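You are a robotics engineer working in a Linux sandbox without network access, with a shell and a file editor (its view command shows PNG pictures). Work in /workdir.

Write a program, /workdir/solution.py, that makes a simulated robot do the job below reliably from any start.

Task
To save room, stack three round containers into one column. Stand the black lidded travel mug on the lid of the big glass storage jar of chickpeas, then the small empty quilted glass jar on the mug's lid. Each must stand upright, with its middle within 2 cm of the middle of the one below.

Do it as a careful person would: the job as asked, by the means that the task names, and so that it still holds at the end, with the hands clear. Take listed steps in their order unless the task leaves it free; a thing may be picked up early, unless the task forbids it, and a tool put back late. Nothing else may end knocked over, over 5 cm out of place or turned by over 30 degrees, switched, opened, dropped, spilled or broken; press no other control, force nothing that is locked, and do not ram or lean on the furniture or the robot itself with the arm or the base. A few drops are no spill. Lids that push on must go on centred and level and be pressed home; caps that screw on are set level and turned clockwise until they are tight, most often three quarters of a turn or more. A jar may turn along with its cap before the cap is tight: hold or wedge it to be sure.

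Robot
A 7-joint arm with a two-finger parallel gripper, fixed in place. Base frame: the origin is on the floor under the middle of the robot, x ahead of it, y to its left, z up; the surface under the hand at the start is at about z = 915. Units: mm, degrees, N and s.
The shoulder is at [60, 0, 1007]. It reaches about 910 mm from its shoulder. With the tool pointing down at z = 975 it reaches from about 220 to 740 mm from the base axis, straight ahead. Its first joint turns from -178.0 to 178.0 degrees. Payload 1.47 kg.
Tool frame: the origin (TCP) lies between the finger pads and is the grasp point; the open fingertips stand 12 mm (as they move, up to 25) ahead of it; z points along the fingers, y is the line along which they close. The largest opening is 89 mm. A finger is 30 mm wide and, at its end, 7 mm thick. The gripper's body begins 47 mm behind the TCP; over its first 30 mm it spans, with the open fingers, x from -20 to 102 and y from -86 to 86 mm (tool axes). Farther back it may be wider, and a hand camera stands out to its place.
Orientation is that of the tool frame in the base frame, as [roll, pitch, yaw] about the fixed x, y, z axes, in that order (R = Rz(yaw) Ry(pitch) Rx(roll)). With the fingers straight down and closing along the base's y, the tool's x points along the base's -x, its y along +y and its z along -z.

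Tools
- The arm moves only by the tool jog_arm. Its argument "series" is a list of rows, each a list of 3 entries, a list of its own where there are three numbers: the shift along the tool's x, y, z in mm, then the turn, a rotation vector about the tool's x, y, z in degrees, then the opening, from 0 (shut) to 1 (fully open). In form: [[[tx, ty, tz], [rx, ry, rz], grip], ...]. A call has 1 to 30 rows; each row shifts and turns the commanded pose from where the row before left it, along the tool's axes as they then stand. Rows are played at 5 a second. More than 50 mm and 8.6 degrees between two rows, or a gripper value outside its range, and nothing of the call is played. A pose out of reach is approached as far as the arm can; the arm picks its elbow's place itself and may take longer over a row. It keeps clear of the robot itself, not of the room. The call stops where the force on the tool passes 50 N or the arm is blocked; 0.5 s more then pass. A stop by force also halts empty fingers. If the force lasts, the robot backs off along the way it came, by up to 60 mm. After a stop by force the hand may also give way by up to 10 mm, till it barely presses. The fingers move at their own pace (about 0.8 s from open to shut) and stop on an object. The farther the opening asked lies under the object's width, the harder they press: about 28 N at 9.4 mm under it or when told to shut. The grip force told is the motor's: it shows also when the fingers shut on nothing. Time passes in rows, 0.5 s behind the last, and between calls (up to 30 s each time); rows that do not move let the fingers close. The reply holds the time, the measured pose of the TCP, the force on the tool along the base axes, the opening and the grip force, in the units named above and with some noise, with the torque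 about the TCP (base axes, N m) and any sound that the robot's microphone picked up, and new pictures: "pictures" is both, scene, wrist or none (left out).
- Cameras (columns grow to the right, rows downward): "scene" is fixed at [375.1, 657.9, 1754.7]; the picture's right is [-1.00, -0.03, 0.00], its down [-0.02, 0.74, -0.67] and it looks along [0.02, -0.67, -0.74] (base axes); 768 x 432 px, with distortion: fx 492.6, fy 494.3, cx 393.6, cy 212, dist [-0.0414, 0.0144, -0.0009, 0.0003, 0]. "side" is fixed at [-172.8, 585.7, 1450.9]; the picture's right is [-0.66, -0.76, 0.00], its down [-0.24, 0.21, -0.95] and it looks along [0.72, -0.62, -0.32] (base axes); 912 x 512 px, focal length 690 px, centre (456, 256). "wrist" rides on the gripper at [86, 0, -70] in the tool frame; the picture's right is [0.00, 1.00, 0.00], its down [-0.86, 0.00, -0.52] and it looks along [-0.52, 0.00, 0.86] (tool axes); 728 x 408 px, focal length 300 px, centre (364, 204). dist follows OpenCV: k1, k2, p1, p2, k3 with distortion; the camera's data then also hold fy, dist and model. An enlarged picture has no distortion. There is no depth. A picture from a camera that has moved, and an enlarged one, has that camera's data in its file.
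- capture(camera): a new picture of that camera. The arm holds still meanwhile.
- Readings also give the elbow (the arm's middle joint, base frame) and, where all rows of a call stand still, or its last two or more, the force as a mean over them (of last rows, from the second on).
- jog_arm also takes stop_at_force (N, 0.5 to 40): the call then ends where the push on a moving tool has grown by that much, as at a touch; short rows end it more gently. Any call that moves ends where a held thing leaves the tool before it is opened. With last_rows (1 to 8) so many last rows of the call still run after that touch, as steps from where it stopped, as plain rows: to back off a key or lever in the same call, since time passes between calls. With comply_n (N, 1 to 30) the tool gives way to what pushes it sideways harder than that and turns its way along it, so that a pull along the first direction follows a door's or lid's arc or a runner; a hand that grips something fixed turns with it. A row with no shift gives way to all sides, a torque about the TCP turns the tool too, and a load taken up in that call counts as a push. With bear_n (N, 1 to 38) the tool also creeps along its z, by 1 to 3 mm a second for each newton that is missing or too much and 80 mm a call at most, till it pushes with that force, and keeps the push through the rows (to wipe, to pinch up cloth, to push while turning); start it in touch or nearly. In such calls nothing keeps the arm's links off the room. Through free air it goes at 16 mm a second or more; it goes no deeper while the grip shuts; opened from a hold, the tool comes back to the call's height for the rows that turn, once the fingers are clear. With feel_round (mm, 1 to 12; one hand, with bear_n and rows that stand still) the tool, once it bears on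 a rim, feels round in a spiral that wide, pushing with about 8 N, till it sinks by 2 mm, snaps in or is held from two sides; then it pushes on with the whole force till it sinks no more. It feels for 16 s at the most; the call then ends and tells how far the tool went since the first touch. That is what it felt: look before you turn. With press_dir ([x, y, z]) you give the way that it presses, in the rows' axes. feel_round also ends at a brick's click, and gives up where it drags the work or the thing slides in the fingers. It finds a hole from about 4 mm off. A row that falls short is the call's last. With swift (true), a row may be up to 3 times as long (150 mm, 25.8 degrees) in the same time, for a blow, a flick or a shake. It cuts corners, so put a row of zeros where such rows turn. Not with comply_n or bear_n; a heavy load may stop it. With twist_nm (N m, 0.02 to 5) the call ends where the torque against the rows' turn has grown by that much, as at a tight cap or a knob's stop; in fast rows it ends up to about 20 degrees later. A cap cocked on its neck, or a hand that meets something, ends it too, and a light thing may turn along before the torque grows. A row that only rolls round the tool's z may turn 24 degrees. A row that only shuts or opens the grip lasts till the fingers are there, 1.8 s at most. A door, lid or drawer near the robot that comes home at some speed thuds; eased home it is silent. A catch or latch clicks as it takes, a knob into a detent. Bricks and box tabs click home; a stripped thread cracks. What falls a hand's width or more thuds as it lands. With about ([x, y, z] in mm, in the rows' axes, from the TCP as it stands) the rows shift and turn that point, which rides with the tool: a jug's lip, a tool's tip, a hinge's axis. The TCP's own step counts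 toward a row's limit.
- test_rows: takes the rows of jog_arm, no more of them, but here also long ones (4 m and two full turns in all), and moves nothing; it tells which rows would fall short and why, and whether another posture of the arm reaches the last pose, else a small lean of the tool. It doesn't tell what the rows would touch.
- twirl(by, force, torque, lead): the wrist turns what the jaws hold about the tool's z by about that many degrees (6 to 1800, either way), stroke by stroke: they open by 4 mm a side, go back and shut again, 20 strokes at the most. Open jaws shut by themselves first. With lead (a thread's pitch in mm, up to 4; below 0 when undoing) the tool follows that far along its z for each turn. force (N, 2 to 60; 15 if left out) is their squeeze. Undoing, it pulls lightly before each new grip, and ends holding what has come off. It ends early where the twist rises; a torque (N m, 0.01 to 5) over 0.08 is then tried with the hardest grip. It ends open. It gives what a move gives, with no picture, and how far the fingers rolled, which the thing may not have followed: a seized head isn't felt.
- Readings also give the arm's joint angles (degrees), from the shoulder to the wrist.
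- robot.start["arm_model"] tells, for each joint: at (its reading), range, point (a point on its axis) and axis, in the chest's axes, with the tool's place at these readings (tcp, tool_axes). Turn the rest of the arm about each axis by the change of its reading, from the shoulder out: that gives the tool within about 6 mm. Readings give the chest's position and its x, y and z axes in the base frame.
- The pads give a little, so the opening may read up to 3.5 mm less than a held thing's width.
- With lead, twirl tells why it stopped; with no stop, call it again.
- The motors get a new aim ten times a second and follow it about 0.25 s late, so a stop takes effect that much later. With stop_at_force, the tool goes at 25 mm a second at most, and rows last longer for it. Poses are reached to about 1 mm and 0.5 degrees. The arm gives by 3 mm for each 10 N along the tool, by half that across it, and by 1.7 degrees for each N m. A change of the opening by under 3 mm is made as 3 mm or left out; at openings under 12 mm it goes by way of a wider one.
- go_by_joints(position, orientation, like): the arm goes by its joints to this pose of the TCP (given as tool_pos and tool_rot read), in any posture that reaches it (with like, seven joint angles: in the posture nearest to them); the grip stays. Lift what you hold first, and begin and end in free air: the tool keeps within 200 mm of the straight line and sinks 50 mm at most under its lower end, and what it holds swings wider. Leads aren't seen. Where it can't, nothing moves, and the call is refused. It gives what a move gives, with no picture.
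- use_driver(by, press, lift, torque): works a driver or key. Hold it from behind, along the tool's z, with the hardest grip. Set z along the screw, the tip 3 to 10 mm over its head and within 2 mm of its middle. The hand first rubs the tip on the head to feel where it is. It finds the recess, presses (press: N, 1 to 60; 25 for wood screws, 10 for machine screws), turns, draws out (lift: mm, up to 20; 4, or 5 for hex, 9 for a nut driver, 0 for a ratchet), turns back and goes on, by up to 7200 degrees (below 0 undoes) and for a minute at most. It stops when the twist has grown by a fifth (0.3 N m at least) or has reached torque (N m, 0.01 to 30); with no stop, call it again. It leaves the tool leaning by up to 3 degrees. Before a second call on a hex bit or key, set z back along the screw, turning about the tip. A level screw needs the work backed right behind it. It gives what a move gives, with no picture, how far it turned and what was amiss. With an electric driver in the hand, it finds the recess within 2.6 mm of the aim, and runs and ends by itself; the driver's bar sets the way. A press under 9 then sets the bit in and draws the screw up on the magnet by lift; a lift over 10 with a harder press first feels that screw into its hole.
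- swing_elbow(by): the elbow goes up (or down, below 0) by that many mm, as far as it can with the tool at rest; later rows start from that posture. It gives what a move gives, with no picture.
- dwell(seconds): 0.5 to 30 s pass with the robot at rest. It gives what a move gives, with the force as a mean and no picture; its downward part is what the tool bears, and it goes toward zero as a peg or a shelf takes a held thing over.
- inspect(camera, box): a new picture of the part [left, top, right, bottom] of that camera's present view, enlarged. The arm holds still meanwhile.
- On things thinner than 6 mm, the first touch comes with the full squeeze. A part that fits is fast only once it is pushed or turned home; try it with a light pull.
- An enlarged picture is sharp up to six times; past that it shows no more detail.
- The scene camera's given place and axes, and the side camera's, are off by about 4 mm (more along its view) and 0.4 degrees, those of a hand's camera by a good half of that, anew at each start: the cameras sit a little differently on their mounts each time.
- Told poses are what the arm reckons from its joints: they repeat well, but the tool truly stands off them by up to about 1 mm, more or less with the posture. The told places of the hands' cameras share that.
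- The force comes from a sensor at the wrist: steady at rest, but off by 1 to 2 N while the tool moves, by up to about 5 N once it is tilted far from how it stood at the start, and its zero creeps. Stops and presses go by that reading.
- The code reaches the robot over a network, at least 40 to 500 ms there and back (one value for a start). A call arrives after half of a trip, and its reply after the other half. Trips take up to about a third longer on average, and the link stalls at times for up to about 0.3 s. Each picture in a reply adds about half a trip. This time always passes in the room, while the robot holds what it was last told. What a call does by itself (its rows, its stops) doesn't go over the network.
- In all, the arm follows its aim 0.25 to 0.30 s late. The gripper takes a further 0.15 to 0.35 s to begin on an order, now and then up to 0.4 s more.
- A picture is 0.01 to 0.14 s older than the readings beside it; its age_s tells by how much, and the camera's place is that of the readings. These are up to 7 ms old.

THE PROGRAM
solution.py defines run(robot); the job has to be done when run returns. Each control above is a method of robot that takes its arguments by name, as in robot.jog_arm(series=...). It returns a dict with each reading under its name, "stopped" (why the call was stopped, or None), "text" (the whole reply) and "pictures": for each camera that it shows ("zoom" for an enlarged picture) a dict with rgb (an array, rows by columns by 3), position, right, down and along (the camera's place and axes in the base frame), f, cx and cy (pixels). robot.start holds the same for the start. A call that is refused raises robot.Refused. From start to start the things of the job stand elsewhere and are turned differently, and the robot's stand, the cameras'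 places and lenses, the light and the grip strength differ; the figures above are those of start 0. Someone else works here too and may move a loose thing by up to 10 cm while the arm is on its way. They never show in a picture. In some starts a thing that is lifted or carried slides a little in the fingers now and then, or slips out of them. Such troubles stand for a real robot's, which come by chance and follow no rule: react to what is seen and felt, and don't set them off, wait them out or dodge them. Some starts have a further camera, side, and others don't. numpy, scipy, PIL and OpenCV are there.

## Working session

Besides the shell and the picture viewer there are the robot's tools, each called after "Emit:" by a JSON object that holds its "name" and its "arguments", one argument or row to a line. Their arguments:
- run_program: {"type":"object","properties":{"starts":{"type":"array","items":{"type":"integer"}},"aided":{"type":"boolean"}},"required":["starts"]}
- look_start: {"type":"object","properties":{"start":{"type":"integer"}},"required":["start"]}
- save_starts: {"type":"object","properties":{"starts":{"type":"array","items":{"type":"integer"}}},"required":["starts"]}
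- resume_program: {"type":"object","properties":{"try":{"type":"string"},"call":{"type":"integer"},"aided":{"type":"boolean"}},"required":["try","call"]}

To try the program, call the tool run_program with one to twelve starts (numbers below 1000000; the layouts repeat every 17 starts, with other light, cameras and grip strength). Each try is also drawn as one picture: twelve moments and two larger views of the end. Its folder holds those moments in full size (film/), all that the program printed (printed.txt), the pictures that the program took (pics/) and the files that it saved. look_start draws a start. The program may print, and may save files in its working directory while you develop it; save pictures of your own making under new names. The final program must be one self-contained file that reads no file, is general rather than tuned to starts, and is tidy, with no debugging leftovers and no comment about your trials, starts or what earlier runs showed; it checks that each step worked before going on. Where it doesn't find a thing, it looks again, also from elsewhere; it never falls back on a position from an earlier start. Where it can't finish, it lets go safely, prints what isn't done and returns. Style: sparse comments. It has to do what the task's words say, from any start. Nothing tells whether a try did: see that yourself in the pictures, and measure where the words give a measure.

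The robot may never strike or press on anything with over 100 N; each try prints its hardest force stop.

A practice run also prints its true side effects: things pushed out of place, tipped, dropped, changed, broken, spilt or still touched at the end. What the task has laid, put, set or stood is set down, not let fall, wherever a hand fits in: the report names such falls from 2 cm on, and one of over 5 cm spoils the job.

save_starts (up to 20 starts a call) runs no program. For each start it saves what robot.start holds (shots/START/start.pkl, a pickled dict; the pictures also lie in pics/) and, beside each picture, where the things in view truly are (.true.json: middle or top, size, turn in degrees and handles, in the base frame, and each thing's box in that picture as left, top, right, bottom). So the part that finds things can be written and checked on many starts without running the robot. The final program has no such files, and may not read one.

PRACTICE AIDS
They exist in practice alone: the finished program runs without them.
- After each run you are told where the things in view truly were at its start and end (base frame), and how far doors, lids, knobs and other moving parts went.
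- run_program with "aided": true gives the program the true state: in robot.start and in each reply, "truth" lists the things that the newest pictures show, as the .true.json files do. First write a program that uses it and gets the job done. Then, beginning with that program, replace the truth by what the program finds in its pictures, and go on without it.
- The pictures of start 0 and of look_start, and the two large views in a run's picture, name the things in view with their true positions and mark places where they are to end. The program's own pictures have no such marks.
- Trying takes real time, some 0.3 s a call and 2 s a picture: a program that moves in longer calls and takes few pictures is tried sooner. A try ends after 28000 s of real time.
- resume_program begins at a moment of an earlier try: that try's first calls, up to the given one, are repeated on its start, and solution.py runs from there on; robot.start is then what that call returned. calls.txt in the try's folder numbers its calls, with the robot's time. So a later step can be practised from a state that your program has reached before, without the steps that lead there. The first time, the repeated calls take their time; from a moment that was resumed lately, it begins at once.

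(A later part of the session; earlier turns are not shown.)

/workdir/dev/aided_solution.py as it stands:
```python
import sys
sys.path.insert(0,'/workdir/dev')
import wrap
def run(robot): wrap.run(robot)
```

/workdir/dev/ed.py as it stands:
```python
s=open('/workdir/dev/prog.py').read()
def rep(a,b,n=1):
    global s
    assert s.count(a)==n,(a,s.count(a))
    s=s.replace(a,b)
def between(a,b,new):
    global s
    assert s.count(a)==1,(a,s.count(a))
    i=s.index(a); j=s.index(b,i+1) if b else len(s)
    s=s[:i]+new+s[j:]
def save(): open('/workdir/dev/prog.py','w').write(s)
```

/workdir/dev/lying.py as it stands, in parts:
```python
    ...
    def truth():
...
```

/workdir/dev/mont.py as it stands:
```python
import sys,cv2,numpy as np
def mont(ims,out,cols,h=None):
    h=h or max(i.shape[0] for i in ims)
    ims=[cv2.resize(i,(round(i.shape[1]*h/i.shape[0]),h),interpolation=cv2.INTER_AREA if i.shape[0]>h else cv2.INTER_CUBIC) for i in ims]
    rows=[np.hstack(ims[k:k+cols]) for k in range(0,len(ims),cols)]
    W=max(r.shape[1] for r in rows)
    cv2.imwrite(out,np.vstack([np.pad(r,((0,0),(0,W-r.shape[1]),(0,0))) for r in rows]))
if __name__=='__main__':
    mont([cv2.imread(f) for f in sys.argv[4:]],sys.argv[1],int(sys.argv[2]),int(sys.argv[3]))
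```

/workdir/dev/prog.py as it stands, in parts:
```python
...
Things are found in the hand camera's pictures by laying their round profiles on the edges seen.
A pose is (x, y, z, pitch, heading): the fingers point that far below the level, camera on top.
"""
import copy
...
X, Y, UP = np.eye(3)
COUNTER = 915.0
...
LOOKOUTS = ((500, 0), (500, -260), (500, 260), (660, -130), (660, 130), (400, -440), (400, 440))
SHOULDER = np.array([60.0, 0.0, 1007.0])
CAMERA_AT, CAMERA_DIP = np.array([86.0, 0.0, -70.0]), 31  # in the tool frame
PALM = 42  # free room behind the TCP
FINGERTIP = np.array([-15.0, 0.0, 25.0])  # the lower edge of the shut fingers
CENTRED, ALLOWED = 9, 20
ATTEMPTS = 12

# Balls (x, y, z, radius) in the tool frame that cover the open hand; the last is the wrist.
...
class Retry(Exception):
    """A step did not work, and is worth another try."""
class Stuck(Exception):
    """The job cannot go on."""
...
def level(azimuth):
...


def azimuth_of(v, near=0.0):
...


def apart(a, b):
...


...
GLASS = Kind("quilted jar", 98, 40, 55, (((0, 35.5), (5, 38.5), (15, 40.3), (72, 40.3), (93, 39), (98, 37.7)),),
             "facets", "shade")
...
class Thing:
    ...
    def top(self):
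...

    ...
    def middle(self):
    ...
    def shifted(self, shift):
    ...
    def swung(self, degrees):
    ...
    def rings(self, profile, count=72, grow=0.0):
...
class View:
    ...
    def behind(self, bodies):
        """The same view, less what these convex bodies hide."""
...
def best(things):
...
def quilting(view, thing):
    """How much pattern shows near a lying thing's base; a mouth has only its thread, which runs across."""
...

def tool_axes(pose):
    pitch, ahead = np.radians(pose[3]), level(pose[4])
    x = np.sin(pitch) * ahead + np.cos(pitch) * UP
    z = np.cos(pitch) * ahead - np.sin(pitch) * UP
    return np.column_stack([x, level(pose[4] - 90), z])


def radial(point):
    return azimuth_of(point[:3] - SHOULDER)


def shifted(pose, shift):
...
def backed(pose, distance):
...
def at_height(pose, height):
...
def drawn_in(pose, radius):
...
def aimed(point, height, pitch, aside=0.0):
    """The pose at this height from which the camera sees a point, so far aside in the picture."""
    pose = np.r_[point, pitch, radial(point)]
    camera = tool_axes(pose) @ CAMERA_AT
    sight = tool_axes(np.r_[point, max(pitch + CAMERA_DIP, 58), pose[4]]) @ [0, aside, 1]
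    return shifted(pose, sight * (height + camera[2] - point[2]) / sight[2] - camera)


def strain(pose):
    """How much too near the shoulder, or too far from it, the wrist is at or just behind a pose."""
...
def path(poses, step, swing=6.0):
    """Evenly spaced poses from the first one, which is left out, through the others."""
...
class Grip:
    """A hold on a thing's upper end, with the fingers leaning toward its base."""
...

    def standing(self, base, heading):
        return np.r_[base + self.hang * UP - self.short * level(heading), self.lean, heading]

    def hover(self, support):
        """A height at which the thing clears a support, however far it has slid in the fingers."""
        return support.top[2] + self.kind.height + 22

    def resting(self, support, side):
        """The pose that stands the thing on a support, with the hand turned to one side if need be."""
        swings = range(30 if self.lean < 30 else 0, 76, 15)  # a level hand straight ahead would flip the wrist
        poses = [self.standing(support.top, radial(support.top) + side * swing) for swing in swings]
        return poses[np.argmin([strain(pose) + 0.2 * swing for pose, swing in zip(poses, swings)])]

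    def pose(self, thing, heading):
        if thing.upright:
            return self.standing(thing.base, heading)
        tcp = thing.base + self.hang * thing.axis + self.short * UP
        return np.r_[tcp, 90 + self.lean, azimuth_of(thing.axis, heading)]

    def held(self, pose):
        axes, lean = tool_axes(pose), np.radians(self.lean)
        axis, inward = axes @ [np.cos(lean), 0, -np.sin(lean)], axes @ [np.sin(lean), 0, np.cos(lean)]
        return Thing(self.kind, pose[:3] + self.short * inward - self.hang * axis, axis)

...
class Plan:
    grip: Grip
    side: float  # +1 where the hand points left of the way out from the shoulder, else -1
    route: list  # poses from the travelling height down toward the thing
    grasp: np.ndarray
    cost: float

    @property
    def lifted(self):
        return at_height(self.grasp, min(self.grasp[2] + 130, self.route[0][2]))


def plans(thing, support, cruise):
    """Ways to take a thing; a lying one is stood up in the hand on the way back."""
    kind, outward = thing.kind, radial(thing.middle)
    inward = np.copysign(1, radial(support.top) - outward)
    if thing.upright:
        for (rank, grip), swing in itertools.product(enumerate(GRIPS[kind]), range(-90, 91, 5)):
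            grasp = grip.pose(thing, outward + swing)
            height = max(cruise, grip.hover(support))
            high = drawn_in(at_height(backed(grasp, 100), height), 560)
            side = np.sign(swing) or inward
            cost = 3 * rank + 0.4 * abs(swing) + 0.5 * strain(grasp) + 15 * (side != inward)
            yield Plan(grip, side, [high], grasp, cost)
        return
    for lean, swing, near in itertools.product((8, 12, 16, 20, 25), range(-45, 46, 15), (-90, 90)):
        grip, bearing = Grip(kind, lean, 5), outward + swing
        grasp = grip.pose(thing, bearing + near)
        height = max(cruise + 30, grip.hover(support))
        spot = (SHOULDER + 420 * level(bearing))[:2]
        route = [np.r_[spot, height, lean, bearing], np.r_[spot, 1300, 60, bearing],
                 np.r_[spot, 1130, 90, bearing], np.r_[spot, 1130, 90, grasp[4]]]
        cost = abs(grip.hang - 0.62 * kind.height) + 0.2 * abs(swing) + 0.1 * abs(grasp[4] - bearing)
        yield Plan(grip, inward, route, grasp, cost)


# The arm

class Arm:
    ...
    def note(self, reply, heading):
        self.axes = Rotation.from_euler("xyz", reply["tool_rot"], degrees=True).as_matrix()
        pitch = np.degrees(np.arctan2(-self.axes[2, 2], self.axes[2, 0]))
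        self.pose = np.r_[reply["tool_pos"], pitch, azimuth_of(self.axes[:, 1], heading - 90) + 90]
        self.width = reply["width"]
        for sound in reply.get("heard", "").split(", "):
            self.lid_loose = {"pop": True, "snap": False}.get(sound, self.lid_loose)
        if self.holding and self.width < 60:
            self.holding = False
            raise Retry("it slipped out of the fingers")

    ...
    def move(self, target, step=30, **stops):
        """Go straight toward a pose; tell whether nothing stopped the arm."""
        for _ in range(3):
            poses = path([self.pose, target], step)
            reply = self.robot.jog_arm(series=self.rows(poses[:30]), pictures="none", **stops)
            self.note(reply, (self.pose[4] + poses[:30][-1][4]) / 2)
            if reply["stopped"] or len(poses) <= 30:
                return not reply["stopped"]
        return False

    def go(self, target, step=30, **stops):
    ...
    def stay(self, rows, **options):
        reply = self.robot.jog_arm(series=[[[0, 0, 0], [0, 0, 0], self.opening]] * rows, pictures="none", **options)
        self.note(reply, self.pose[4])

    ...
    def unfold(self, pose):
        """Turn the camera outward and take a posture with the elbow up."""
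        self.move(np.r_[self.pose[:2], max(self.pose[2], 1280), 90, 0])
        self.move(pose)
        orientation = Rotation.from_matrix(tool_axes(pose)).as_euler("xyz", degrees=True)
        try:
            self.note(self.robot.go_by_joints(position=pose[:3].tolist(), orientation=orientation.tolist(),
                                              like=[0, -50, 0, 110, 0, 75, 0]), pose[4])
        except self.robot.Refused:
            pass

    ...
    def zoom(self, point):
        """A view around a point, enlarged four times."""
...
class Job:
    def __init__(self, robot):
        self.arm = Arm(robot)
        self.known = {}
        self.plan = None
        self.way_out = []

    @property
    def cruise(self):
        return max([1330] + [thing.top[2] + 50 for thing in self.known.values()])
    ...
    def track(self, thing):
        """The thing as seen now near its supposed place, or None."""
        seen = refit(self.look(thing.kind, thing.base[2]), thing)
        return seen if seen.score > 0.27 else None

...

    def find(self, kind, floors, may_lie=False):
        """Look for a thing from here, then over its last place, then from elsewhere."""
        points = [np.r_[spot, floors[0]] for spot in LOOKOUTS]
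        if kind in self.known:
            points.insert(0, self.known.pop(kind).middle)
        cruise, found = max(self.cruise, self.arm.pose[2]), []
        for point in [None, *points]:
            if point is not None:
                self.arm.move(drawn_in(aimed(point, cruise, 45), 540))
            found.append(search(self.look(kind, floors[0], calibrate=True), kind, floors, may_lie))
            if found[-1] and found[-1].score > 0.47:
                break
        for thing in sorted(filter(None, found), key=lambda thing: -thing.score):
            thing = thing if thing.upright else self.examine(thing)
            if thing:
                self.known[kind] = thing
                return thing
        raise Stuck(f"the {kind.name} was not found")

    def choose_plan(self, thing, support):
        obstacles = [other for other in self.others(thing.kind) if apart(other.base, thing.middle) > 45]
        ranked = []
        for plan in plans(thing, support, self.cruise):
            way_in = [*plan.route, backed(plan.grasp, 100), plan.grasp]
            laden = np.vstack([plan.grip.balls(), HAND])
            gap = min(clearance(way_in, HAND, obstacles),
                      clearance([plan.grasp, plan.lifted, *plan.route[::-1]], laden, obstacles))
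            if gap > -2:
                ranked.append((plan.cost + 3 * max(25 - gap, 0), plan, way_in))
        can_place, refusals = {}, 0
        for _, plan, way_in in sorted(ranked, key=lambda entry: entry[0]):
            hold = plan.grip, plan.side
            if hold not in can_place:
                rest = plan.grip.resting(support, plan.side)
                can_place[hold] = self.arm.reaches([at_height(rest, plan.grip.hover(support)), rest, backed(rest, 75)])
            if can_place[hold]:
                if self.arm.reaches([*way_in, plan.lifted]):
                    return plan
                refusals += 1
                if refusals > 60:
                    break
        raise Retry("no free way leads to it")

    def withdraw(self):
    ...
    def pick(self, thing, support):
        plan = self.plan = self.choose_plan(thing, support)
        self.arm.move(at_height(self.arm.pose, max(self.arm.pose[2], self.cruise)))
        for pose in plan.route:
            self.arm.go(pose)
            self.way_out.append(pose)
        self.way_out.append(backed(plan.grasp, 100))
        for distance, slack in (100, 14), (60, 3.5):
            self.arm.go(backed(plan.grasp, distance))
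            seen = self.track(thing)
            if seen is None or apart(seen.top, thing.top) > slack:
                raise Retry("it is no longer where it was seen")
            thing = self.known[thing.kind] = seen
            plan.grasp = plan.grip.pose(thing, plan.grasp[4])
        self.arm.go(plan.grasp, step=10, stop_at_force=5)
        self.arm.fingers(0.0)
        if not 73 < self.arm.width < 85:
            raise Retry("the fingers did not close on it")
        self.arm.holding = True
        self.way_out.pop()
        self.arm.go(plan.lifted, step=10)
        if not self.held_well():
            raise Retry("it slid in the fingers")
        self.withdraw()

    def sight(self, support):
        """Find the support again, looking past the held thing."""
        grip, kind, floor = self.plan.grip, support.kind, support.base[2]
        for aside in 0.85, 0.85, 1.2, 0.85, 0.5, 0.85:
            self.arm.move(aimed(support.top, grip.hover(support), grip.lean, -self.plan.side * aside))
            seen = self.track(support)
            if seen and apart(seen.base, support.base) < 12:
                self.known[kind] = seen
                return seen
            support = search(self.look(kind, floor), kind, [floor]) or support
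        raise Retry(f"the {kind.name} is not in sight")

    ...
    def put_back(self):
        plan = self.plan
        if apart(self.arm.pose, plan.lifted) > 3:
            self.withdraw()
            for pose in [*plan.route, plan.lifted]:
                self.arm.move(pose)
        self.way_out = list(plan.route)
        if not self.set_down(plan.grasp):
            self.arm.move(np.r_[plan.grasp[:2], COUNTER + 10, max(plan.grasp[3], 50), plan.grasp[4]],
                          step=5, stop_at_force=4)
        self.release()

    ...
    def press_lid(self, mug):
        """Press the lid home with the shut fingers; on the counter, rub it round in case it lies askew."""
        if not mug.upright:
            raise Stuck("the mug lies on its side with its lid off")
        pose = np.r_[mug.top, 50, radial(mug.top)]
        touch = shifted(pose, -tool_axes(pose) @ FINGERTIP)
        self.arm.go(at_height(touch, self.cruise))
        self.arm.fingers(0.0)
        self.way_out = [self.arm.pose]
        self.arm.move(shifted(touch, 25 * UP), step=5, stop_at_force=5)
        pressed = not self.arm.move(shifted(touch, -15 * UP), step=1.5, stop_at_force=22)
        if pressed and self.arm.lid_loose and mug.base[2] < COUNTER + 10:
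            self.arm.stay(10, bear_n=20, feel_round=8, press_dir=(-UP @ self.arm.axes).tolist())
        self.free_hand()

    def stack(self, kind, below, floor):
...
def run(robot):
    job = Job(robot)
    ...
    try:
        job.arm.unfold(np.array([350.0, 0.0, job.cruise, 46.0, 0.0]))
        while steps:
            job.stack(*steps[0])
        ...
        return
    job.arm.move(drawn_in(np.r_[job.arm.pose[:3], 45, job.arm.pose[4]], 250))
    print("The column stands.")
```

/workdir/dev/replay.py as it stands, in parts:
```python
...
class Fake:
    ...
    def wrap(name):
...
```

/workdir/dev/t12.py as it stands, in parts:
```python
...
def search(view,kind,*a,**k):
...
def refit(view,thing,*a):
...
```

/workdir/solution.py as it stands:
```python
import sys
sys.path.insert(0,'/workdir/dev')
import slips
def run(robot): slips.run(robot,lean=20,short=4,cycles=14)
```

View /tmp/v.png

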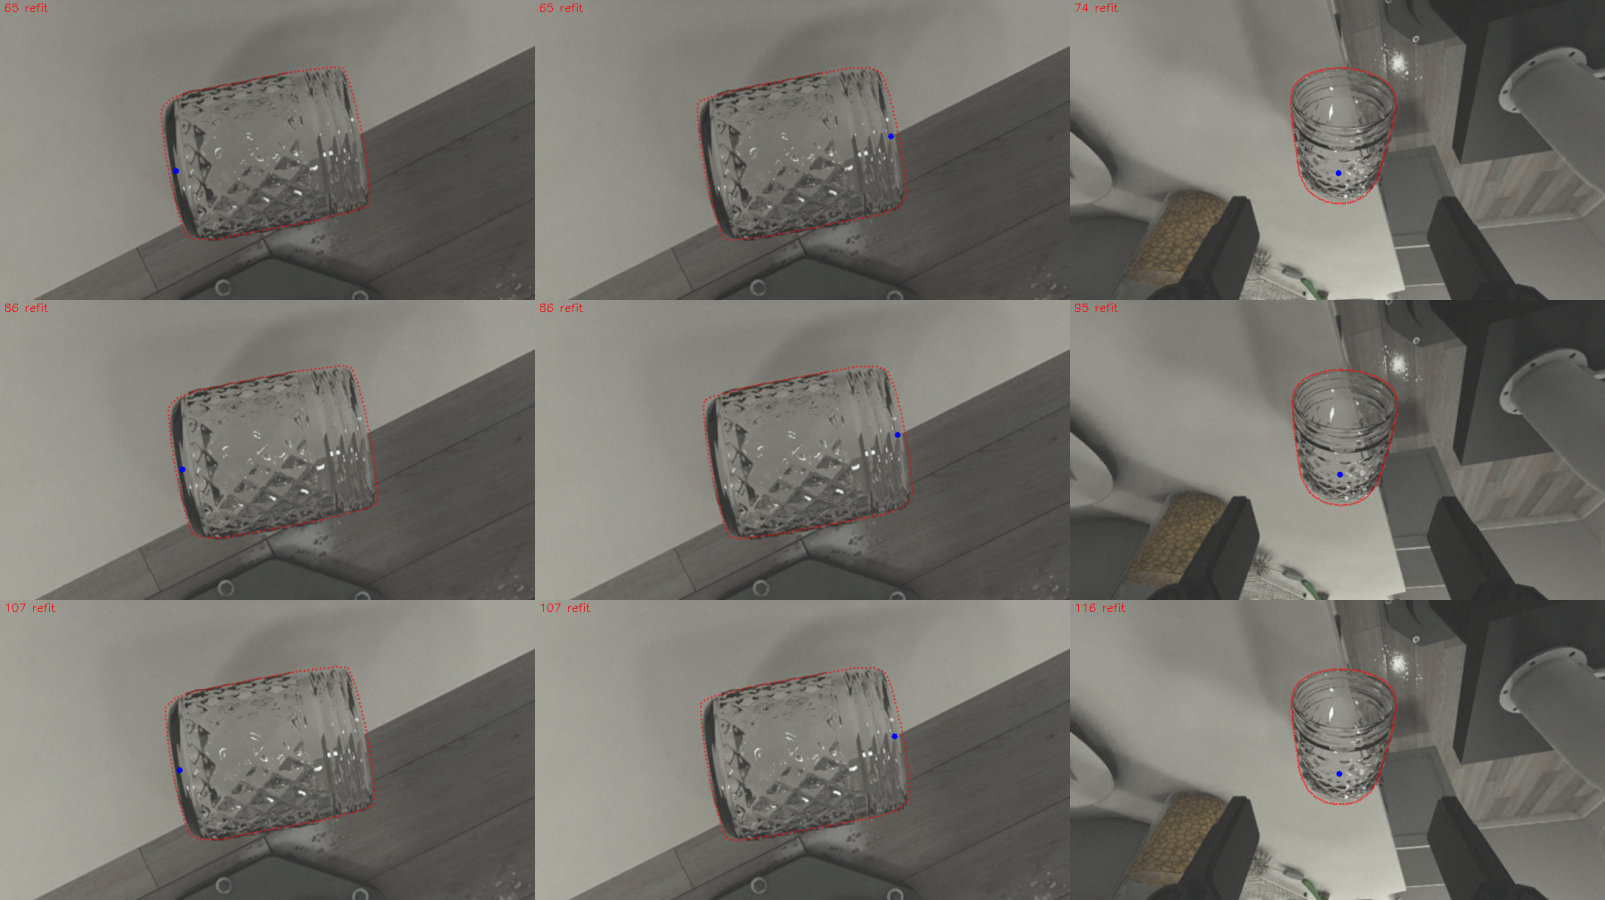

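```bash
cd /workdir/dev; cp prog.py prog_v2.py; cat > /tmp/e2.py <<'E'
import sys; sys.path.insert(0,'/workdir/dev')
from ed import *
rep('''A pose is (x, y, z, pitch, heading): the fingers point that far below the level, camera on top.
''','''A pose is (x, y, z, heading, roll, pitch); with no roll or pitch the fingers are level, camera on top.
''')
rep('''SHOULDER = np.array([60.0, 0.0, 1007.0])
''','''SHOULDER = np.array([60.0, 0.0, 1007.0])
LEVEL_HAND = np.column_stack([UP, -Y, X])
''')
between('def tool_axes(pose):','def radial(','''def posed(position, heading, pitch, roll=0.0):
    return np.r_[position, heading, roll, pitch]


def tool_axes(pose):
    return Rotation.from_euler("ZXY", pose[3:], degrees=True).as_matrix() @ LEVEL_HAND


''')
rep('''    pose = np.r_[point, pitch, radial(point)]
    camera = tool_axes(pose) @ CAMERA_AT
    sight = tool_axes(np.r_[point, max(pitch + CAMERA_DIP, 58), pose[4]]) @ [0, aside, 1]
''','''    pose = posed(point, radial(point), pitch)
    camera = tool_axes(pose) @ CAMERA_AT
    sight = tool_axes(posed(point, radial(point), max(pitch + CAMERA_DIP, 58))) @ [0, aside, 1]
''')
between('    def standing(self, base, heading):','    def hover(','')
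rep('''        poses = [self.standing(support.top, radial(support.top) + side * swing) for swing in swings]
''','''        thing = Thing(self.kind, support.top, UP)
        poses = [self.pose(thing, radial(thing.base) + side * swing) for swing in swings]
''')
between('    def pose(self, thing, heading):','    def held(','''    def pose(self, thing, heading, roll=0.0):
        if thing.upright:
            pose = posed(np.zeros(3), heading, self.lean)
        else:
            pose = posed(np.zeros(3), azimuth_of(thing.axis, heading), 90 + self.lean, roll)
        return shifted(pose, thing.base - self.held(pose).base)

''')
between('''    grasp: np.ndarray
    cost: float''','def plans(','''    grasp: np.ndarray
    lifted: np.ndarray
    cost: float


''')
rep('''            yield Plan(grip, side, [high], grasp, cost)
''','''            yield Plan(grip, side, [high], grasp, at_height(grasp, min(grasp[2] + 130, height)), cost)
''')
between('    for lean, swing, near in itertools.product(','# The arm','''    for lean, roll, swing, near in itertools.product(range(-16, 25, 8), range(-30, 31, 15), (-40, 0, 40), (-90, 90)):
        grip, bearing = Grip(kind, lean, 5), outward + swing
        grasp = grip.pose(thing, bearing + near, roll)
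        spot = (SHOULDER + 420 * level(bearing))[:2]
        route = [posed([*spot, max(cruise + 30, grip.hover(support))], bearing, 15), posed([*spot, 1300], bearing, 60),
                 posed([*spot, 1130], bearing, 90), posed([*spot, 1130], grasp[3], 90)]
        cost = (abs(lean - 8) + 0.5 * abs(roll) + 0.2 * abs(swing) + 0.1 * abs(grasp[3] - bearing)
                + 0.5 * strain(grasp))
        yield Plan(grip, inward, route, grasp, backed(grasp, 100), cost)


''')
between('''        pitch = np.degrees(np.arctan2(-self.axes''','''        for sound in''','''        turn, roll, pitch = Rotation.from_matrix(self.axes @ LEVEL_HAND.T).as_euler("ZXY", degrees=True)
        self.pose = posed(reply["tool_pos"], azimuth_of(level(turn), heading), pitch, roll)
        self.width = reply["width"]
''')
rep('''if self.holding and self.width < 60:''','''if self.holding and (self.width < 60 or reply["grasp_force"] < 6):''')
rep('(self.pose[4] + poses[:30][-1][4]) / 2','(self.pose[3] + poses[:30][-1][3]) / 2')
rep('self.note(reply, self.pose[4])','self.note(reply, self.pose[3])')
rep('self.move(np.r_[self.pose[:2], max(self.pose[2], 1280), 90, 0])','self.move(posed([*self.pose[:2], max(self.pose[2], 1280)], 0, 90))')
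rep('like=[0, -50, 0, 110, 0, 75, 0]), pose[4])','like=[0, -50, 0, 110, 0, 75, 0]), pose[3])')
rep('return seen if seen.score > 0.27 else None','return seen if seen.score > (0.27 if thing.upright else 0.17) else None')
rep('''        self.way_out = []

    @property''','''        self.way_out = []
        self.blocked = []  # grasps that met something

    @property''')
rep('''                ranked.append((plan.cost + 3 * max(25 - gap, 0), plan, way_in))
''','''                tried = sum(np.abs(plan.grasp - pose).max() < 14 for pose in self.blocked)
                ranked.append((plan.cost + 3 * max(25 - gap, 0) + 40 * tried, plan, way_in))
''')
rep('''            plan.grasp = plan.grip.pose(thing, plan.grasp[4])
        self.arm.go(plan.grasp, step=10, stop_at_force=5)
''','''            grasp = plan.grip.pose(thing, *plan.grasp[3:5])
            plan.grasp, plan.lifted = grasp, plan.lifted + grasp - plan.grasp
        if not self.arm.move(plan.grasp, step=10, stop_at_force=5):
            self.blocked.append(plan.grasp)
            raise Retry("the fingers met something on their way to it")
''')
rep('grip.hover(support), grip.lean, -self.plan.side','grip.hover(support), max(grip.lean, 0), -self.plan.side')
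rep('''        if apart(self.arm.pose, plan.lifted) > 3:
''','''        if np.linalg.norm((self.arm.pose - plan.lifted)[:3]) > 6:
''')
rep('''            self.arm.move(np.r_[plan.grasp[:2], COUNTER + 10, max(plan.grasp[3], 50), plan.grasp[4]],
                          step=5, stop_at_force=4)
''','''            counter = posed([*plan.grasp[:2], COUNTER + 10], plan.grasp[3], max(plan.grasp[5], 50))
            self.arm.move(counter, step=5, stop_at_force=4)
''')
rep('pose = np.r_[mug.top, 50, radial(mug.top)]','pose = posed(mug.top, radial(mug.top), 50)')
rep('''press_dir=(-UP @ self.arm.axes).tolist())
''','''press_dir=(-UP @ self.arm.axes).tolist())
        self.withdraw()
''')
rep('job.arm.unfold(np.array([350.0, 0.0, job.cruise, 46.0, 0.0]))','job.arm.unfold(posed([350, 0, job.cruise], 0, 46))')
rep('drawn_in(np.r_[job.arm.pose[:3], 45, job.arm.pose[4]], 250)','drawn_in(posed(job.arm.pose[:3], job.arm.pose[3], 45), 250)')
save()
E
python3 /tmp/e2.py; grep -n "\[4\]\|\[3\]\|\[3:\|\[5\]" prog.py; cp aided_solution.py ../solution.py; cd ..; for r in 023_start{3,30,47,62,66,76,115} 024_start{30,62,66} 025_start{3,30,62,76}; do echo $r $(tail -3 runs/$r/calls.txt | cut -c1-40 | tr '\n' '|'); done; python3 - <<'E'
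import sys,time; sys.path.insert(0,'/workdir/dev')
from prog import *
import prog_v2 as V
for p,h in (0,0),(50,30),(100,-120):
    print(np.abs(tool_axes(posed([0,0,0],h,p))-V.tool_axes(np.array([0,0,0,p,h]))).max())
g=Grip(GLASS,8,5); t=Thing(GLASS,np.array([500,-200,955.]),level(40))
print(g.pose(t,0,0),V.Grip(V.GLASS,8,5).pose(t,0),g.pose(t,0,30))
E
```

```text
163:        self.free[3:-3, 3:-3] = 1
344:    return Rotation.from_euler("ZXY", pose[3:], degrees=True).as_matrix() @ LEVEL_HAND
352:    return np.r_[pose[:3] + shift, pose[3:]]
360:    return np.r_[pose[:2], height, pose[3:]]
385:        count = max(np.linalg.norm((b - a)[:3]) / step, np.linalg.norm((b - a)[3:]) / swing, 1)
477:                 posed([*spot, 1130], bearing, 90), posed([*spot, 1130], grasp[3], 90)]
478:        cost = (abs(lean - 8) + 0.5 * abs(roll) + 0.2 * abs(swing) + 0.1 * abs(grasp[3] - bearing)
523:            self.note(reply, (self.pose[3] + poses[:30][-1][3]) / 2)
534:        self.note(reply, self.pose[3])
547:                                              like=[0, -50, 0, 110, 0, 75, 0]), pose[3])
677:            grasp = plan.grip.pose(thing, *plan.grasp[3:5])
757:            counter = posed([*plan.grasp[:2], COUNTER + 10], plan.grasp[3], max(plan.grasp[5], 50))
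826:    job.arm.move(drawn_in(posed(job.arm.pose[:3], job.arm.pose[3], 45), 250))
023_start3 34 69.5 s dwell|35 72.2 s jog_arm|36 73.7 s jog_arm|
023_start30 159 276.4 s dwell|160 278.7 s jog_arm|161 280.0 s jog_arm|
023_start47 15 26.0 s dwell|16 28.2 s jog_arm|17 29.5 s jog_arm|
023_start62 26 50.9 s dwell|27 53.3 s jog_arm|28 54.7 s jog_arm|
023_start66 51 89.2 s dwell|52 91.3 s jog_arm|53 92.5 s jog_arm|
023_start76 45 78.2 s dwell|46 80.5 s jog_arm|47 81.8 s jog_arm|
023_start115 71 142.1 s dwell|72 144.6 s jog_arm|73 146.1 s jog_arm|
024_start30 41 75.3 s dwell|42 77.1 s jog_arm|43 78.4 s jog_arm|
024_start62 14 28.9 s dwell|15 30.9 s jog_arm|16 32.3 s jog_arm|
024_start66 119 197.4 s dwell|120 199.0 s jog_arm|121 200.4 s jog_arm|
025_start3 87 185.3 s dwell|88 187.9 s jog_arm|89 189.6 s jog_arm|
025_start30 101 186.6 s dwell|102 188.9 s jog_arm|103 190.2 s jog_arm|
025_start62 120 232.4 s dwell|121 234.8 s jog_arm|122 236.2 s jog_arm|
025_start76 74 137.9 s dwell|75 140.2 s jog_arm|76 141.6 s jog_arm|
6.123233995736766e-17
2.220446049250313e-16
2.220446049250313e-16
[ 542.13244437 -164.64668147  960.           40.            0.
   98.        ] [ 542.13244437 -164.64668147  960.           98.           40.        ] [ 543.7394134  -166.56179258  959.33012702   40.           30.
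   98.        ]
```

Emit:
{"name": "resume_program", "arguments": {
  "try": "runs/023_start3",
  "call": 36,
  "aided": true
}}

```text
start 3: the program ran to its end; ended at 209 s after 67 calls; force stops 0; side effects: none; picture: runs/026_start3/film.png
truly, at the start (base frame, mm): travel mug middle [559.0, 124.0, 991.0], turned -19.0 degrees; glass storage jar middle [528.0, -43.0, 997.0], turned -8.0 degrees; quilted glass jar middle [472.0, -397.0, 964.0], turned -117.0 degrees; lid middle [528.0, -43.0, 1082.0], turned -8.0 degrees; lid middle [559.0, 124.0, 1075.0], turned -19.0 degrees
truly, at the end (base frame, mm): travel mug middle [528.0, -38.0, 1171.0], turned -35.0 degrees; glass storage jar middle [528.0, -43.0, 997.0], turned -8.0 degrees; quilted glass jar middle [539.0, -32.0, 1319.0], turned -29.0 degrees; lid middle [528.0, -38.0, 1255.0], turned -35.0 degrees; lid middle [528.0, -43.0, 1082.0], turned -8.0 degrees
truly, parts that move: kettle switch turns from 0 (shut) to 14 (open) degrees: 0 at the start, 0 to 0 on the way, 0 at the end
The travel mug stands on the storage jar, 0 mm off its middle.
The quilted jar stands on the travel mug, 7 mm off its middle.
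The column stands.
```

Emit:
{"name": "resume_program", "arguments": {
  "try": "runs/023_start47",
  "call": 17,
  "aided": true
}}

```text
start 47: the program ran to its end; ended at 141 s after 70 calls; force stops 0; side effects: none; picture: runs/027_start47/film.png
truly, at the start (base frame, mm): travel mug middle [424.0, 248.0, 991.0], turned 24.0 degrees; glass storage jar middle [651.0, -41.0, 997.0], turned 12.0 degrees; quilted glass jar middle [413.0, -51.0, 964.0], turned 151.0 degrees; lid middle [651.0, -41.0, 1082.0], turned 12.0 degrees; lid middle [424.0, 248.0, 1075.0], turned 24.0 degrees
truly, at the end (base frame, mm): travel mug middle [652.0, -39.0, 1171.0], turned 10.0 degrees; glass storage jar middle [651.0, -41.0, 997.0], turned 12.0 degrees; quilted glass jar middle [654.0, -37.0, 1319.0], turned 147.0 degrees; lid middle [652.0, -39.0, 1255.0], turned 10.0 degrees
truly, parts that move: top drawer slides from 0 (shut) to 575 (open) mm: 0 at the start, 0 to 0 on the way, 0 at the end; spray bottle trigger turns from 0 (shut) to 20 (open) degrees: -0 at the start, -0 to -0 on the way, -0 at the end
The travel mug stands on the storage jar, 2 mm off its middle.
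The quilted jar stands on the travel mug, 2 mm off its middle.
The column stands.
```

Emit:
{"name": "resume_program", "arguments": {
  "try": "runs/021_start62",
  "call": 46,
  "aided": true
}}

```text
start 62: the program ran to its end; ended at 215 s after 60 calls; force stops 0; side effects: none; picture: runs/028_start62/film.png
truly, at the start (base frame, mm): travel mug middle [378.0, 351.0, 991.0], turned -128.0 degrees; glass storage jar middle [474.0, 53.0, 997.0], turned 100.0 degrees; quilted glass jar middle [499.0, -293.0, 964.0], turned 14.0 degrees; lid middle [474.0, 53.0, 1082.0], turned 100.0 degrees; lid middle [378.0, 351.0, 1075.0], turned -128.0 degrees
truly, at the end (base frame, mm): travel mug middle [472.0, 57.0, 1171.0], turned -166.0 degrees; glass storage jar middle [474.0, 53.0, 997.0], turned 100.0 degrees; quilted glass jar middle [507.0, -508.0, 964.0], turned 66.0 degrees
truly, parts that move: top drawer slides from 0 (shut) to 575 (open) mm: 0 at the start, 0 to 0 on the way, 0 at the end; kettle switch turns from 0 (shut) to 14 (open) degrees: 0 at the start, 0 to 0 on the way, 0 at the end; kettle lid turns from 0 (shut) to 82 (open) degrees: -0 at the start, -0 to -0 on the way, -0 at the end
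The travel mug stands on the storage jar, 2 mm off its middle.
The quilted jar: it slipped out of the fingers.
Not done: the quilted jar is not on the travel mug (the quilted jar was not found).
```

Emit:
{"name": "resume_program", "arguments": {
  "try": "runs/025_start76",
  "call": 76,
  "aided": true
}}

```text
start 76: the program ran to its end; ended at 302 s after 95 calls; force stops 0; side effects: none; picture: runs/029_start76/film.png
truly, at the start (base frame, mm): travel mug middle [474.0, 105.0, 991.0], turned 2.0 degrees; glass storage jar middle [481.0, -10.0, 997.0], turned -6.0 degrees; quilted glass jar middle [590.0, -217.0, 964.0], turned 167.0 degrees; lid middle [481.0, -10.0, 1082.0], turned -6.0 degrees; lid middle [474.0, 105.0, 1075.0], turned 2.0 degrees
truly, at the end (base frame, mm): travel mug middle [480.0, -10.0, 1171.0], turned -14.0 degrees; glass storage jar middle [481.0, -10.0, 997.0], turned -6.0 degrees; quilted glass jar middle [483.0, -11.0, 1319.0], turned -156.0 degrees; lid middle [480.0, -10.0, 1255.0], turned -14.0 degrees; lid middle [481.0, -10.0, 1082.0], turned -6.0 degrees
truly, parts that move: kettle switch turns from 0 (shut) to 14 (open) degrees: 0 at the start, 0 to 0 on the way, 0 at the end; kettle lid turns from 0 (shut) to 82 (open) degrees: -0 at the start, -0 to -0 on the way, -0 at the end
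The travel mug stands on the storage jar, 1 mm off its middle.
The quilted jar stands on the travel mug, 2 mm off its middle.
The column stands.
```

```bash
cd /workdir; python3 dev/show.py runs/028_start62 8 60 | grep -v "reaches\|PIC" | cut -c1-200 | sed 's/t(472,57,1171)0 g(474,53,997)0//'; cd dev; python3 t12.py ../runs/028_start62 30 70 search | cut -c1-150
```

```text
9 find   103.3 [379.2, 188.0, 1330.9] [0.0, -0.5, 0.3] 88.8 0.1  q(562,-443,954)90 
11 find   106.9 [521.6, -100.4, 1329.6] [-0.4, -0.1, 0.2] 88.8 0.0  q(562,-443,954)90 
13 find   109.8 [520.5, 100.8, 1329.4] [-0.2, -0.1, 0.2] 88.8 0.0  q(562,-443,954)90 
15 find   114.5 [312.2, -328.5, 1327.9] [-1.0, -0.7, 0.5] 88.8 0.0  q(562,-443,954)90 
17 find   120.5 [314.2, 328.9, 1326.9] [-0.2, -0.1, 0.2] 88.8 0.1  q(562,-443,954)90 
20 find   128.1 [359.1, -1.4, 1330.3] [-0.3, -0.2, 0.2] 88.8 0.1  q(562,-443,954)90 
24 find   133.7 [357.5, 0.7, 1330.3] [-0.2, -0.2, 0.4] 88.8 0.1  q(562,-443,954)90 
26 find   138.9 [377.7, -187.2, 1330.5] [-0.2, -0.2, 0.2] 88.8 0.0  q(562,-443,954)90 
28 find   145.2 [378.0, 187.5, 1329.2] [-0.2, -0.4, 0.1] 88.8 0.2  q(562,-443,954)90 
30 find   151.0 [520.5, -100.7, 1331.7] [-0.5, -0.4, 0.5] 88.8 0.1  q(562,-443,954)90 
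32 find/examine 158.2 [529.3, -398.5, 1329.8] [0.1, -1.0, 0.2] 88.8 0.1  q(562,-443,954)90 ['out of reach, approached as far as the arm can: row 11 (row ']
37 pick   162.4 [528.7, -399.7, 1330.3] [-0.3, 0.2, 0.6] 88.8 0.0  q(562,-443,954)90 
38 pick   165.2 [375.2, -277.7, 1390.1] [-0.2, -0.2, 0.5] 88.8 0.0  q(562,-443,954)90 
39 pick   167.7 [374.0, -277.0, 1301.0] [-0.4, -0.1, 0.2] 88.8 0.1  q(562,-443,954)90 
40 pick   169.7 [374.7, -278.8, 1129.0] [-0.5, 0.3, 0.4] 88.8 0.1  q(562,-443,954)90 
41 pick   173.7 [374.6, -278.9, 1130.4] [-0.1, 0.2, 0.1] 88.8 0.1  q(562,-443,954)90 
42 pick   176.1 [526.9, -443.7, 1058.0] [-0.3, -0.2, 1.0] 88.8 0.2  q(562,-443,954)90 
44 pick   178.0 [539.9, -442.3, 1015.5] [-0.2, 0.1, 0.3] 88.8 0.0  q(562,-443,954)90 
46 pick   181.8 [557.0, -446.3, 959.7] [-0.2, -0.1, 0.3] 88.8 0.2  q(562,-443,954)90 
47 pick/fingers/stay 184.2 [556.8, -446.3, 959.8] [-0.4, 0.2, 0.3] 78.4 28.0  q(562,-443,954)90 
48 pick   186.8 [531.4, -442.7, 1044.8] [0.2, -0.1, 0.5] 67.2 1.4  q(507,-508,964)0 ['stopped in row 10: the held thing left the tool; the command']
49 free_hand/fingers/stay 189.2 [531.3, -442.7, 1044.6] [-0.2, 0.1, 0.1] 88.8 0.0  q(507,-508,964)0 
50 free_hand 192.7 [374.0, -277.9, 1129.7] [0.0, 0.1, 0.0] 88.8 0.0  q(507,-508,964)0 
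51 free_hand 196.4 [374.6, -278.5, 1130.1] [0.0, 0.3, 0.0] 88.8 0.1  q(507,-508,964)0 
52 free_hand 199.1 [374.4, -278.1, 1299.8] [0.0, 0.1, -0.1] 88.8 0.1  q(507,-508,964)0 
53 free_hand 201.5 [373.7, -278.1, 1390.8] [-0.1, -0.3, 0.5] 88.8 0.0  q(507,-508,964)0 
55 find   205.2 [381.4, 44.1, 1390.1] [0.0, -0.3, 0.1] 88.8 0.0  q(507,-508,964)0 
58 find/examine 213.7 [475.5, -454.6, 1330.2] [-0.4, 0.4, 0.5] 88.8 0.0  q(507,-508,964)0 ['out of reach, approached as far as the arm can: row 18 (row ']
The travel mug stands on the storage jar, 2 mm off its middle.
31 search quilted jar (array([-2.2,  1.1]), -126, 0.48)
34 refit quilted jar (array([-2.2,  0.3]), -126, 0.41)
34 refit quilted jar (array([-2.5, -0. ]), 54, 0.38)
43 refit quilted jar (array([0.1, 1.4]), -126, 0.39)
45 refit quilted jar (array([-0.8,  1.1]), -126, 0.36)
The quilted jar: it slipped out of the fingers.
54 search travel mug None
56 search travel mug (array([-0.8, -0.8]), 'up', 0.64)
57 search quilted jar (array([  4.3, -11.4]), 106, 0.54)
60 refit quilted jar (array([-1.4, -9.7]), 112, 0.15)
60 refit quilted jar (array([-1.4, -9.7]), -68, 0.15)
Not done: the quilted jar is not on the travel mug (the quilted jar was not found).
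```

View /tmp/v.png

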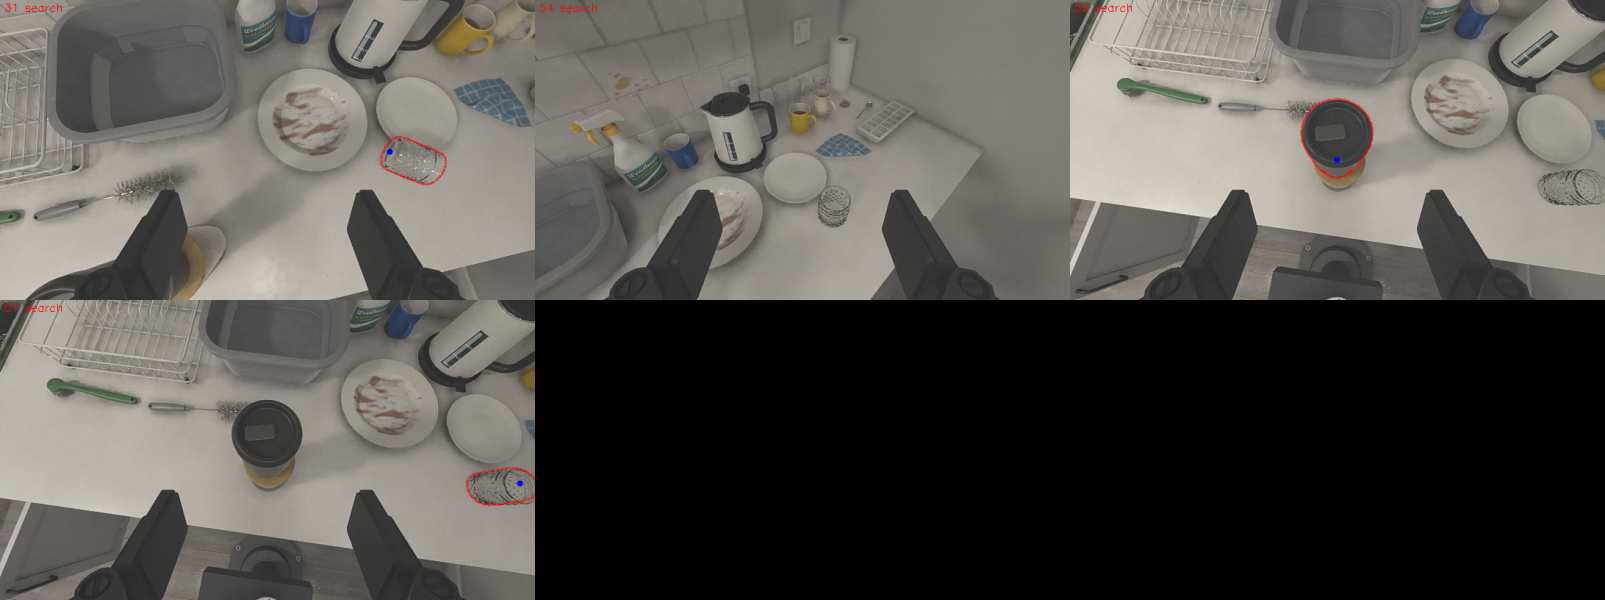

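```bash
cd /workdir/dev; python3 t12.py ../runs/028_start62 0 30 search | cut -c1-150; cat > /tmp/e3.py <<'E'
import sys; sys.path.insert(0,'/workdir/dev')
from ed import *
between('    def find(self, kind, floors, may_lie=False):','    def choose_plan(','''    def find(self, kind, floors, may_lie=False):
        """Look for a thing from here, then over its last place, then from elsewhere."""
        def spot(point):
            if point is not None:
                self.arm.move(drawn_in(aimed(point, cruise, 45), 540))
            return search(self.look(kind, floors[0], calibrate=True), kind, floors, may_lie)

        points = [np.r_[place, floors[0]] for place in LOOKOUTS]
        if kind in self.known:
            points.insert(0, self.known.pop(kind).middle)
        cruise, found = max(self.cruise, self.arm.pose[2]), []
        for point in [None, *points]:
            thing = spot(point)
            if thing and not (thing.upright and thing.score > SURE):
                thing = spot(thing.middle) or thing
            if thing and not thing.upright:
                thing = self.examine(thing)
            if thing and (thing.score > SURE or not thing.upright):
                found = [thing]
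                break
            found += [thing] if thing else []
        if not found:
            raise Stuck(f"the {kind.name} was not found")
        self.known[kind] = best(found)
        return self.known[kind]

''')
rep('''ATTEMPTS = 12
''','''SURE = 0.47  # a match of at least this score needs no second look
ATTEMPTS = 12
''')
save()
E
python3 /tmp/e3.py
cat > sab.py <<'E'
"""Sabotage hooks for practice."""
import numpy as np
def hide_glass(prog,p):
    old=prog.Arm.look
    def look(self,calibrate=False):
        v=old(self,calibrate); t=p.truth.get('quilted glass jar')
        return v.behind([prog.Thing(prog.GLASS,np.array(t['centre'])-49*prog.UP,prog.UP).rings(((0,40),(98,40)),24,12)]) if t else v
    prog.Arm.look=look
    S=prog.search
    prog.search.__defaults__=(False,)
    ex=prog.Job.examine
    def examine(self,thing):
        self.arm.move(prog.drawn_in(prog.aimed(thing.middle,self.cruise,59),640)); v=self.arm.zoom(thing.middle)
        w=[prog.refit(v,thing.swung(s)) for s in(0,180)]
        print('examine',thing.kind.name,thing.middle.round(),round(thing.score,2),[(round(x.score,2),round(100*float(prog.quilting(v,x)),1)) for x in w]); return None
    prog.Job.examine=examine
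    def pick(self,thing,support):
        print('would pick',thing.kind.name,thing.middle.round(),round(thing.score,2)); raise prog.Stuck('x')
    prog.Job.pick=pick
    def stack(self,kind,below,floor):
        j=self.find(prog.JAR,[915.]); self.find(prog.MUG,[915.])
        pick(self,self.find(prog.GLASS,[915.,j.top[2]+175],True),None)
    prog.Job.stack=stack
E
cat > ../solution.py <<'E'
import sys
sys.path.insert(0,'/workdir/dev')
import wrap,sab
def run(robot): wrap.run(robot,sab.hide_glass)
E
```

```text
4 search storage jar (array([ 217.4, -553.4]), 'up', 0.42)
6 search storage jar (array([ 252.7, -544.2]), 'up', 0.42)
8 search storage jar None
10 search storage jar (array([-0.8,  1.3]), 'up', 0.43)
12 search storage jar (array([ 1.2, -1. ]), 'up', 0.43)
14 search storage jar None
16 search storage jar None
18 search storage jar None
19 search travel mug (array([-204.4,  209.2]), 'up', 0.46)
21 search travel mug (array([-0.7, -1.1]), 'up', 0.73)
The travel mug stands on the storage jar, 2 mm off its middle.
22 search travel mug (array([-0.4, -1. ]), 'up', 0.64)
23 search quilted jar None
25 search quilted jar None
27 search quilted jar (array([-2.6,  1.8]), -126, 0.46)
29 search quilted jar None
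The quilted jar: it slipped out of the fingers.
Not done: the quilted jar is not on the travel mug (the quilted jar was not found).
```

Emit:
{"name": "run_program", "arguments": {
  "starts": [0,2,5,9,12],
  "aided": true
}}

```text
start 0: the program ran to its end; ended at 66 s after 31 calls; force stops 0; side effects: none; picture: runs/030_start0/film.png
truly, at the start (base frame, mm): travel mug middle [501.0, 308.0, 991.0], turned -121.0 degrees; glass storage jar middle [486.0, 68.0, 997.0], turned 149.0 degrees; quilted glass jar middle [497.0, -121.0, 964.0], turned 165.0 degrees; lid middle [486.0, 68.0, 1082.0], turned 149.0 degrees; lid middle [501.0, 308.0, 1075.0], turned -121.0 degrees
truly, at the end (base frame, mm): travel mug middle [501.0, 308.0, 991.0], turned -121.0 degrees; glass storage jar middle [486.0, 68.0, 997.0], turned 149.0 degrees; quilted glass jar middle [497.0, -121.0, 964.0], turned 165.0 degrees; lid middle [501.0, 308.0, 1075.0], turned -121.0 degrees; lid middle [486.0, 68.0, 1082.0], turned 149.0 degrees
examine quilted jar [571. 323. 955.] 0.4 [(np.float64(0.13), 1.1), (np.float64(0.13), 1.3)]
examine quilted jar [570. 342. 955.] 0.41 [(np.float64(0.15), 1.2), (np.float64(0.15), 1.4)]
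Not done: the travel mug is not on the storage jar (the quilted jar was not found).
Not done: the quilted jar is not on the travel mug (the quilted jar was not found).

start 2: the program ran to its end; ended at 56 s after 26 calls; force stops 0; side effects: none; picture: runs/030_start2/film.png
truly, at the start (base frame, mm): travel mug middle [516.0, 251.0, 991.0], turned 30.0 degrees; glass storage jar middle [510.0, -57.0, 997.0], turned -81.0 degrees; quilted glass jar middle [611.0, -388.0, 964.0], turned -70.0 degrees; lid middle [516.0, 251.0, 1075.0], turned 30.0 degrees; lid middle [510.0, -57.0, 1082.0], turned -81.0 degrees
truly, at the end (base frame, mm): travel mug middle [516.0, 251.0, 991.0], turned 30.0 degrees; glass storage jar middle [510.0, -57.0, 997.0], turned -81.0 degrees; quilted glass jar middle [611.0, -388.0, 964.0], turned -70.0 degrees; lid middle [516.0, 251.0, 1075.0], turned 30.0 degrees
examine quilted jar [836. 528. 955.] 0.38 [(np.float64(0.1), 3.7), (np.float64(0.11), 3.5)]
Not done: the travel mug is not on the storage jar (the quilted jar was not found).
Not done: the quilted jar is not on the travel mug (the quilted jar was not found).

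start 5: the program ran to its end; ended at 43 s after 20 calls; force stops 0; side effects: none; picture: runs/030_start5/film.png
truly, at the start (base frame, mm): travel mug middle [365.0, 62.0, 991.0], turned 146.0 degrees; glass storage jar middle [514.0, -97.0, 997.0], turned 84.0 degrees; quilted glass jar middle [390.0, -331.0, 964.0], turned 50.0 degrees; lid middle [514.0, -97.0, 1082.0], turned 84.0 degrees; lid middle [365.0, 62.0, 1075.0], turned 146.0 degrees
truly, at the end (base frame, mm): travel mug middle [365.0, 62.0, 991.0], turned 146.0 degrees; glass storage jar middle [514.0, -97.0, 997.0], turned 84.0 degrees; quilted glass jar middle [390.0, -331.0, 964.0], turned 50.0 degrees; lid middle [365.0, 62.0, 1075.0], turned 146.0 degrees
Not done: the travel mug is not on the storage jar (the quilted jar was not found).
Not done: the quilted jar is not on the travel mug (the quilted jar was not found).

start 9: the program ran to its end; ended at 52 s after 26 calls; force stops 0; side effects: none; picture: runs/030_start9/film.png
truly, at the start (base frame, mm): travel mug middle [469.0, 242.0, 991.0], turned 126.0 degrees; glass storage jar middle [509.0, 73.0, 997.0], turned -155.0 degrees; quilted glass jar middle [451.0, -171.0, 964.0], turned -76.0 degrees; lid middle [509.0, 73.0, 1082.0], turned -155.0 degrees; lid middle [469.0, 242.0, 1075.0], turned 126.0 degrees
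truly, at the end (base frame, mm): travel mug middle [469.0, 242.0, 991.0], turned 126.0 degrees; glass storage jar middle [509.0, 73.0, 997.0], turned -155.0 degrees; quilted glass jar middle [451.0, -171.0, 964.0], turned -76.0 degrees; lid middle [469.0, 242.0, 1075.0], turned 126.0 degrees; lid middle [509.0, 73.0, 1082.0], turned -155.0 degrees
examine quilted jar [784. 600. 955.] 0.43 [(np.float64(0.13), 3.7), (np.float64(0.12), 3.5)]
Not done: the travel mug is not on the storage jar (the quilted jar was not found).
Not done: the quilted jar is not on the travel mug (the quilted jar was not found).

start 12: the program ran to its end; ended at 51 s after 25 calls; force stops 0; side effects: none; picture: runs/030_start12/film.png
truly, at the start (base frame, mm): travel mug middle [408.0, 273.0, 991.0], turned -103.0 degrees; glass storage jar middle [430.0, 129.0, 997.0], turned -65.0 degrees; quilted glass jar middle [443.0, -132.0, 964.0], turned 151.0 degrees; lid middle [408.0, 273.0, 1075.0], turned -103.0 degrees; lid middle [430.0, 129.0, 1082.0], turned -65.0 degrees
truly, at the end (base frame, mm): travel mug middle [408.0, 273.0, 991.0], turned -103.0 degrees; glass storage jar middle [430.0, 129.0, 997.0], turned -65.0 degrees; quilted glass jar middle [443.0, -132.0, 964.0], turned 151.0 degrees; lid middle [408.0, 273.0, 1075.0], turned -103.0 degrees; lid middle [430.0, 129.0, 1082.0], turned -65.0 degrees
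examine quilted jar [786. 612. 955.] 0.39 [(np.float64(0.11), 10.0), (np.float64(0.09), 3.6)]
Not done: the travel mug is not on the storage jar (the quilted jar was not found).
Not done: the quilted jar is not on the travel mug (the quilted jar was not found).
```

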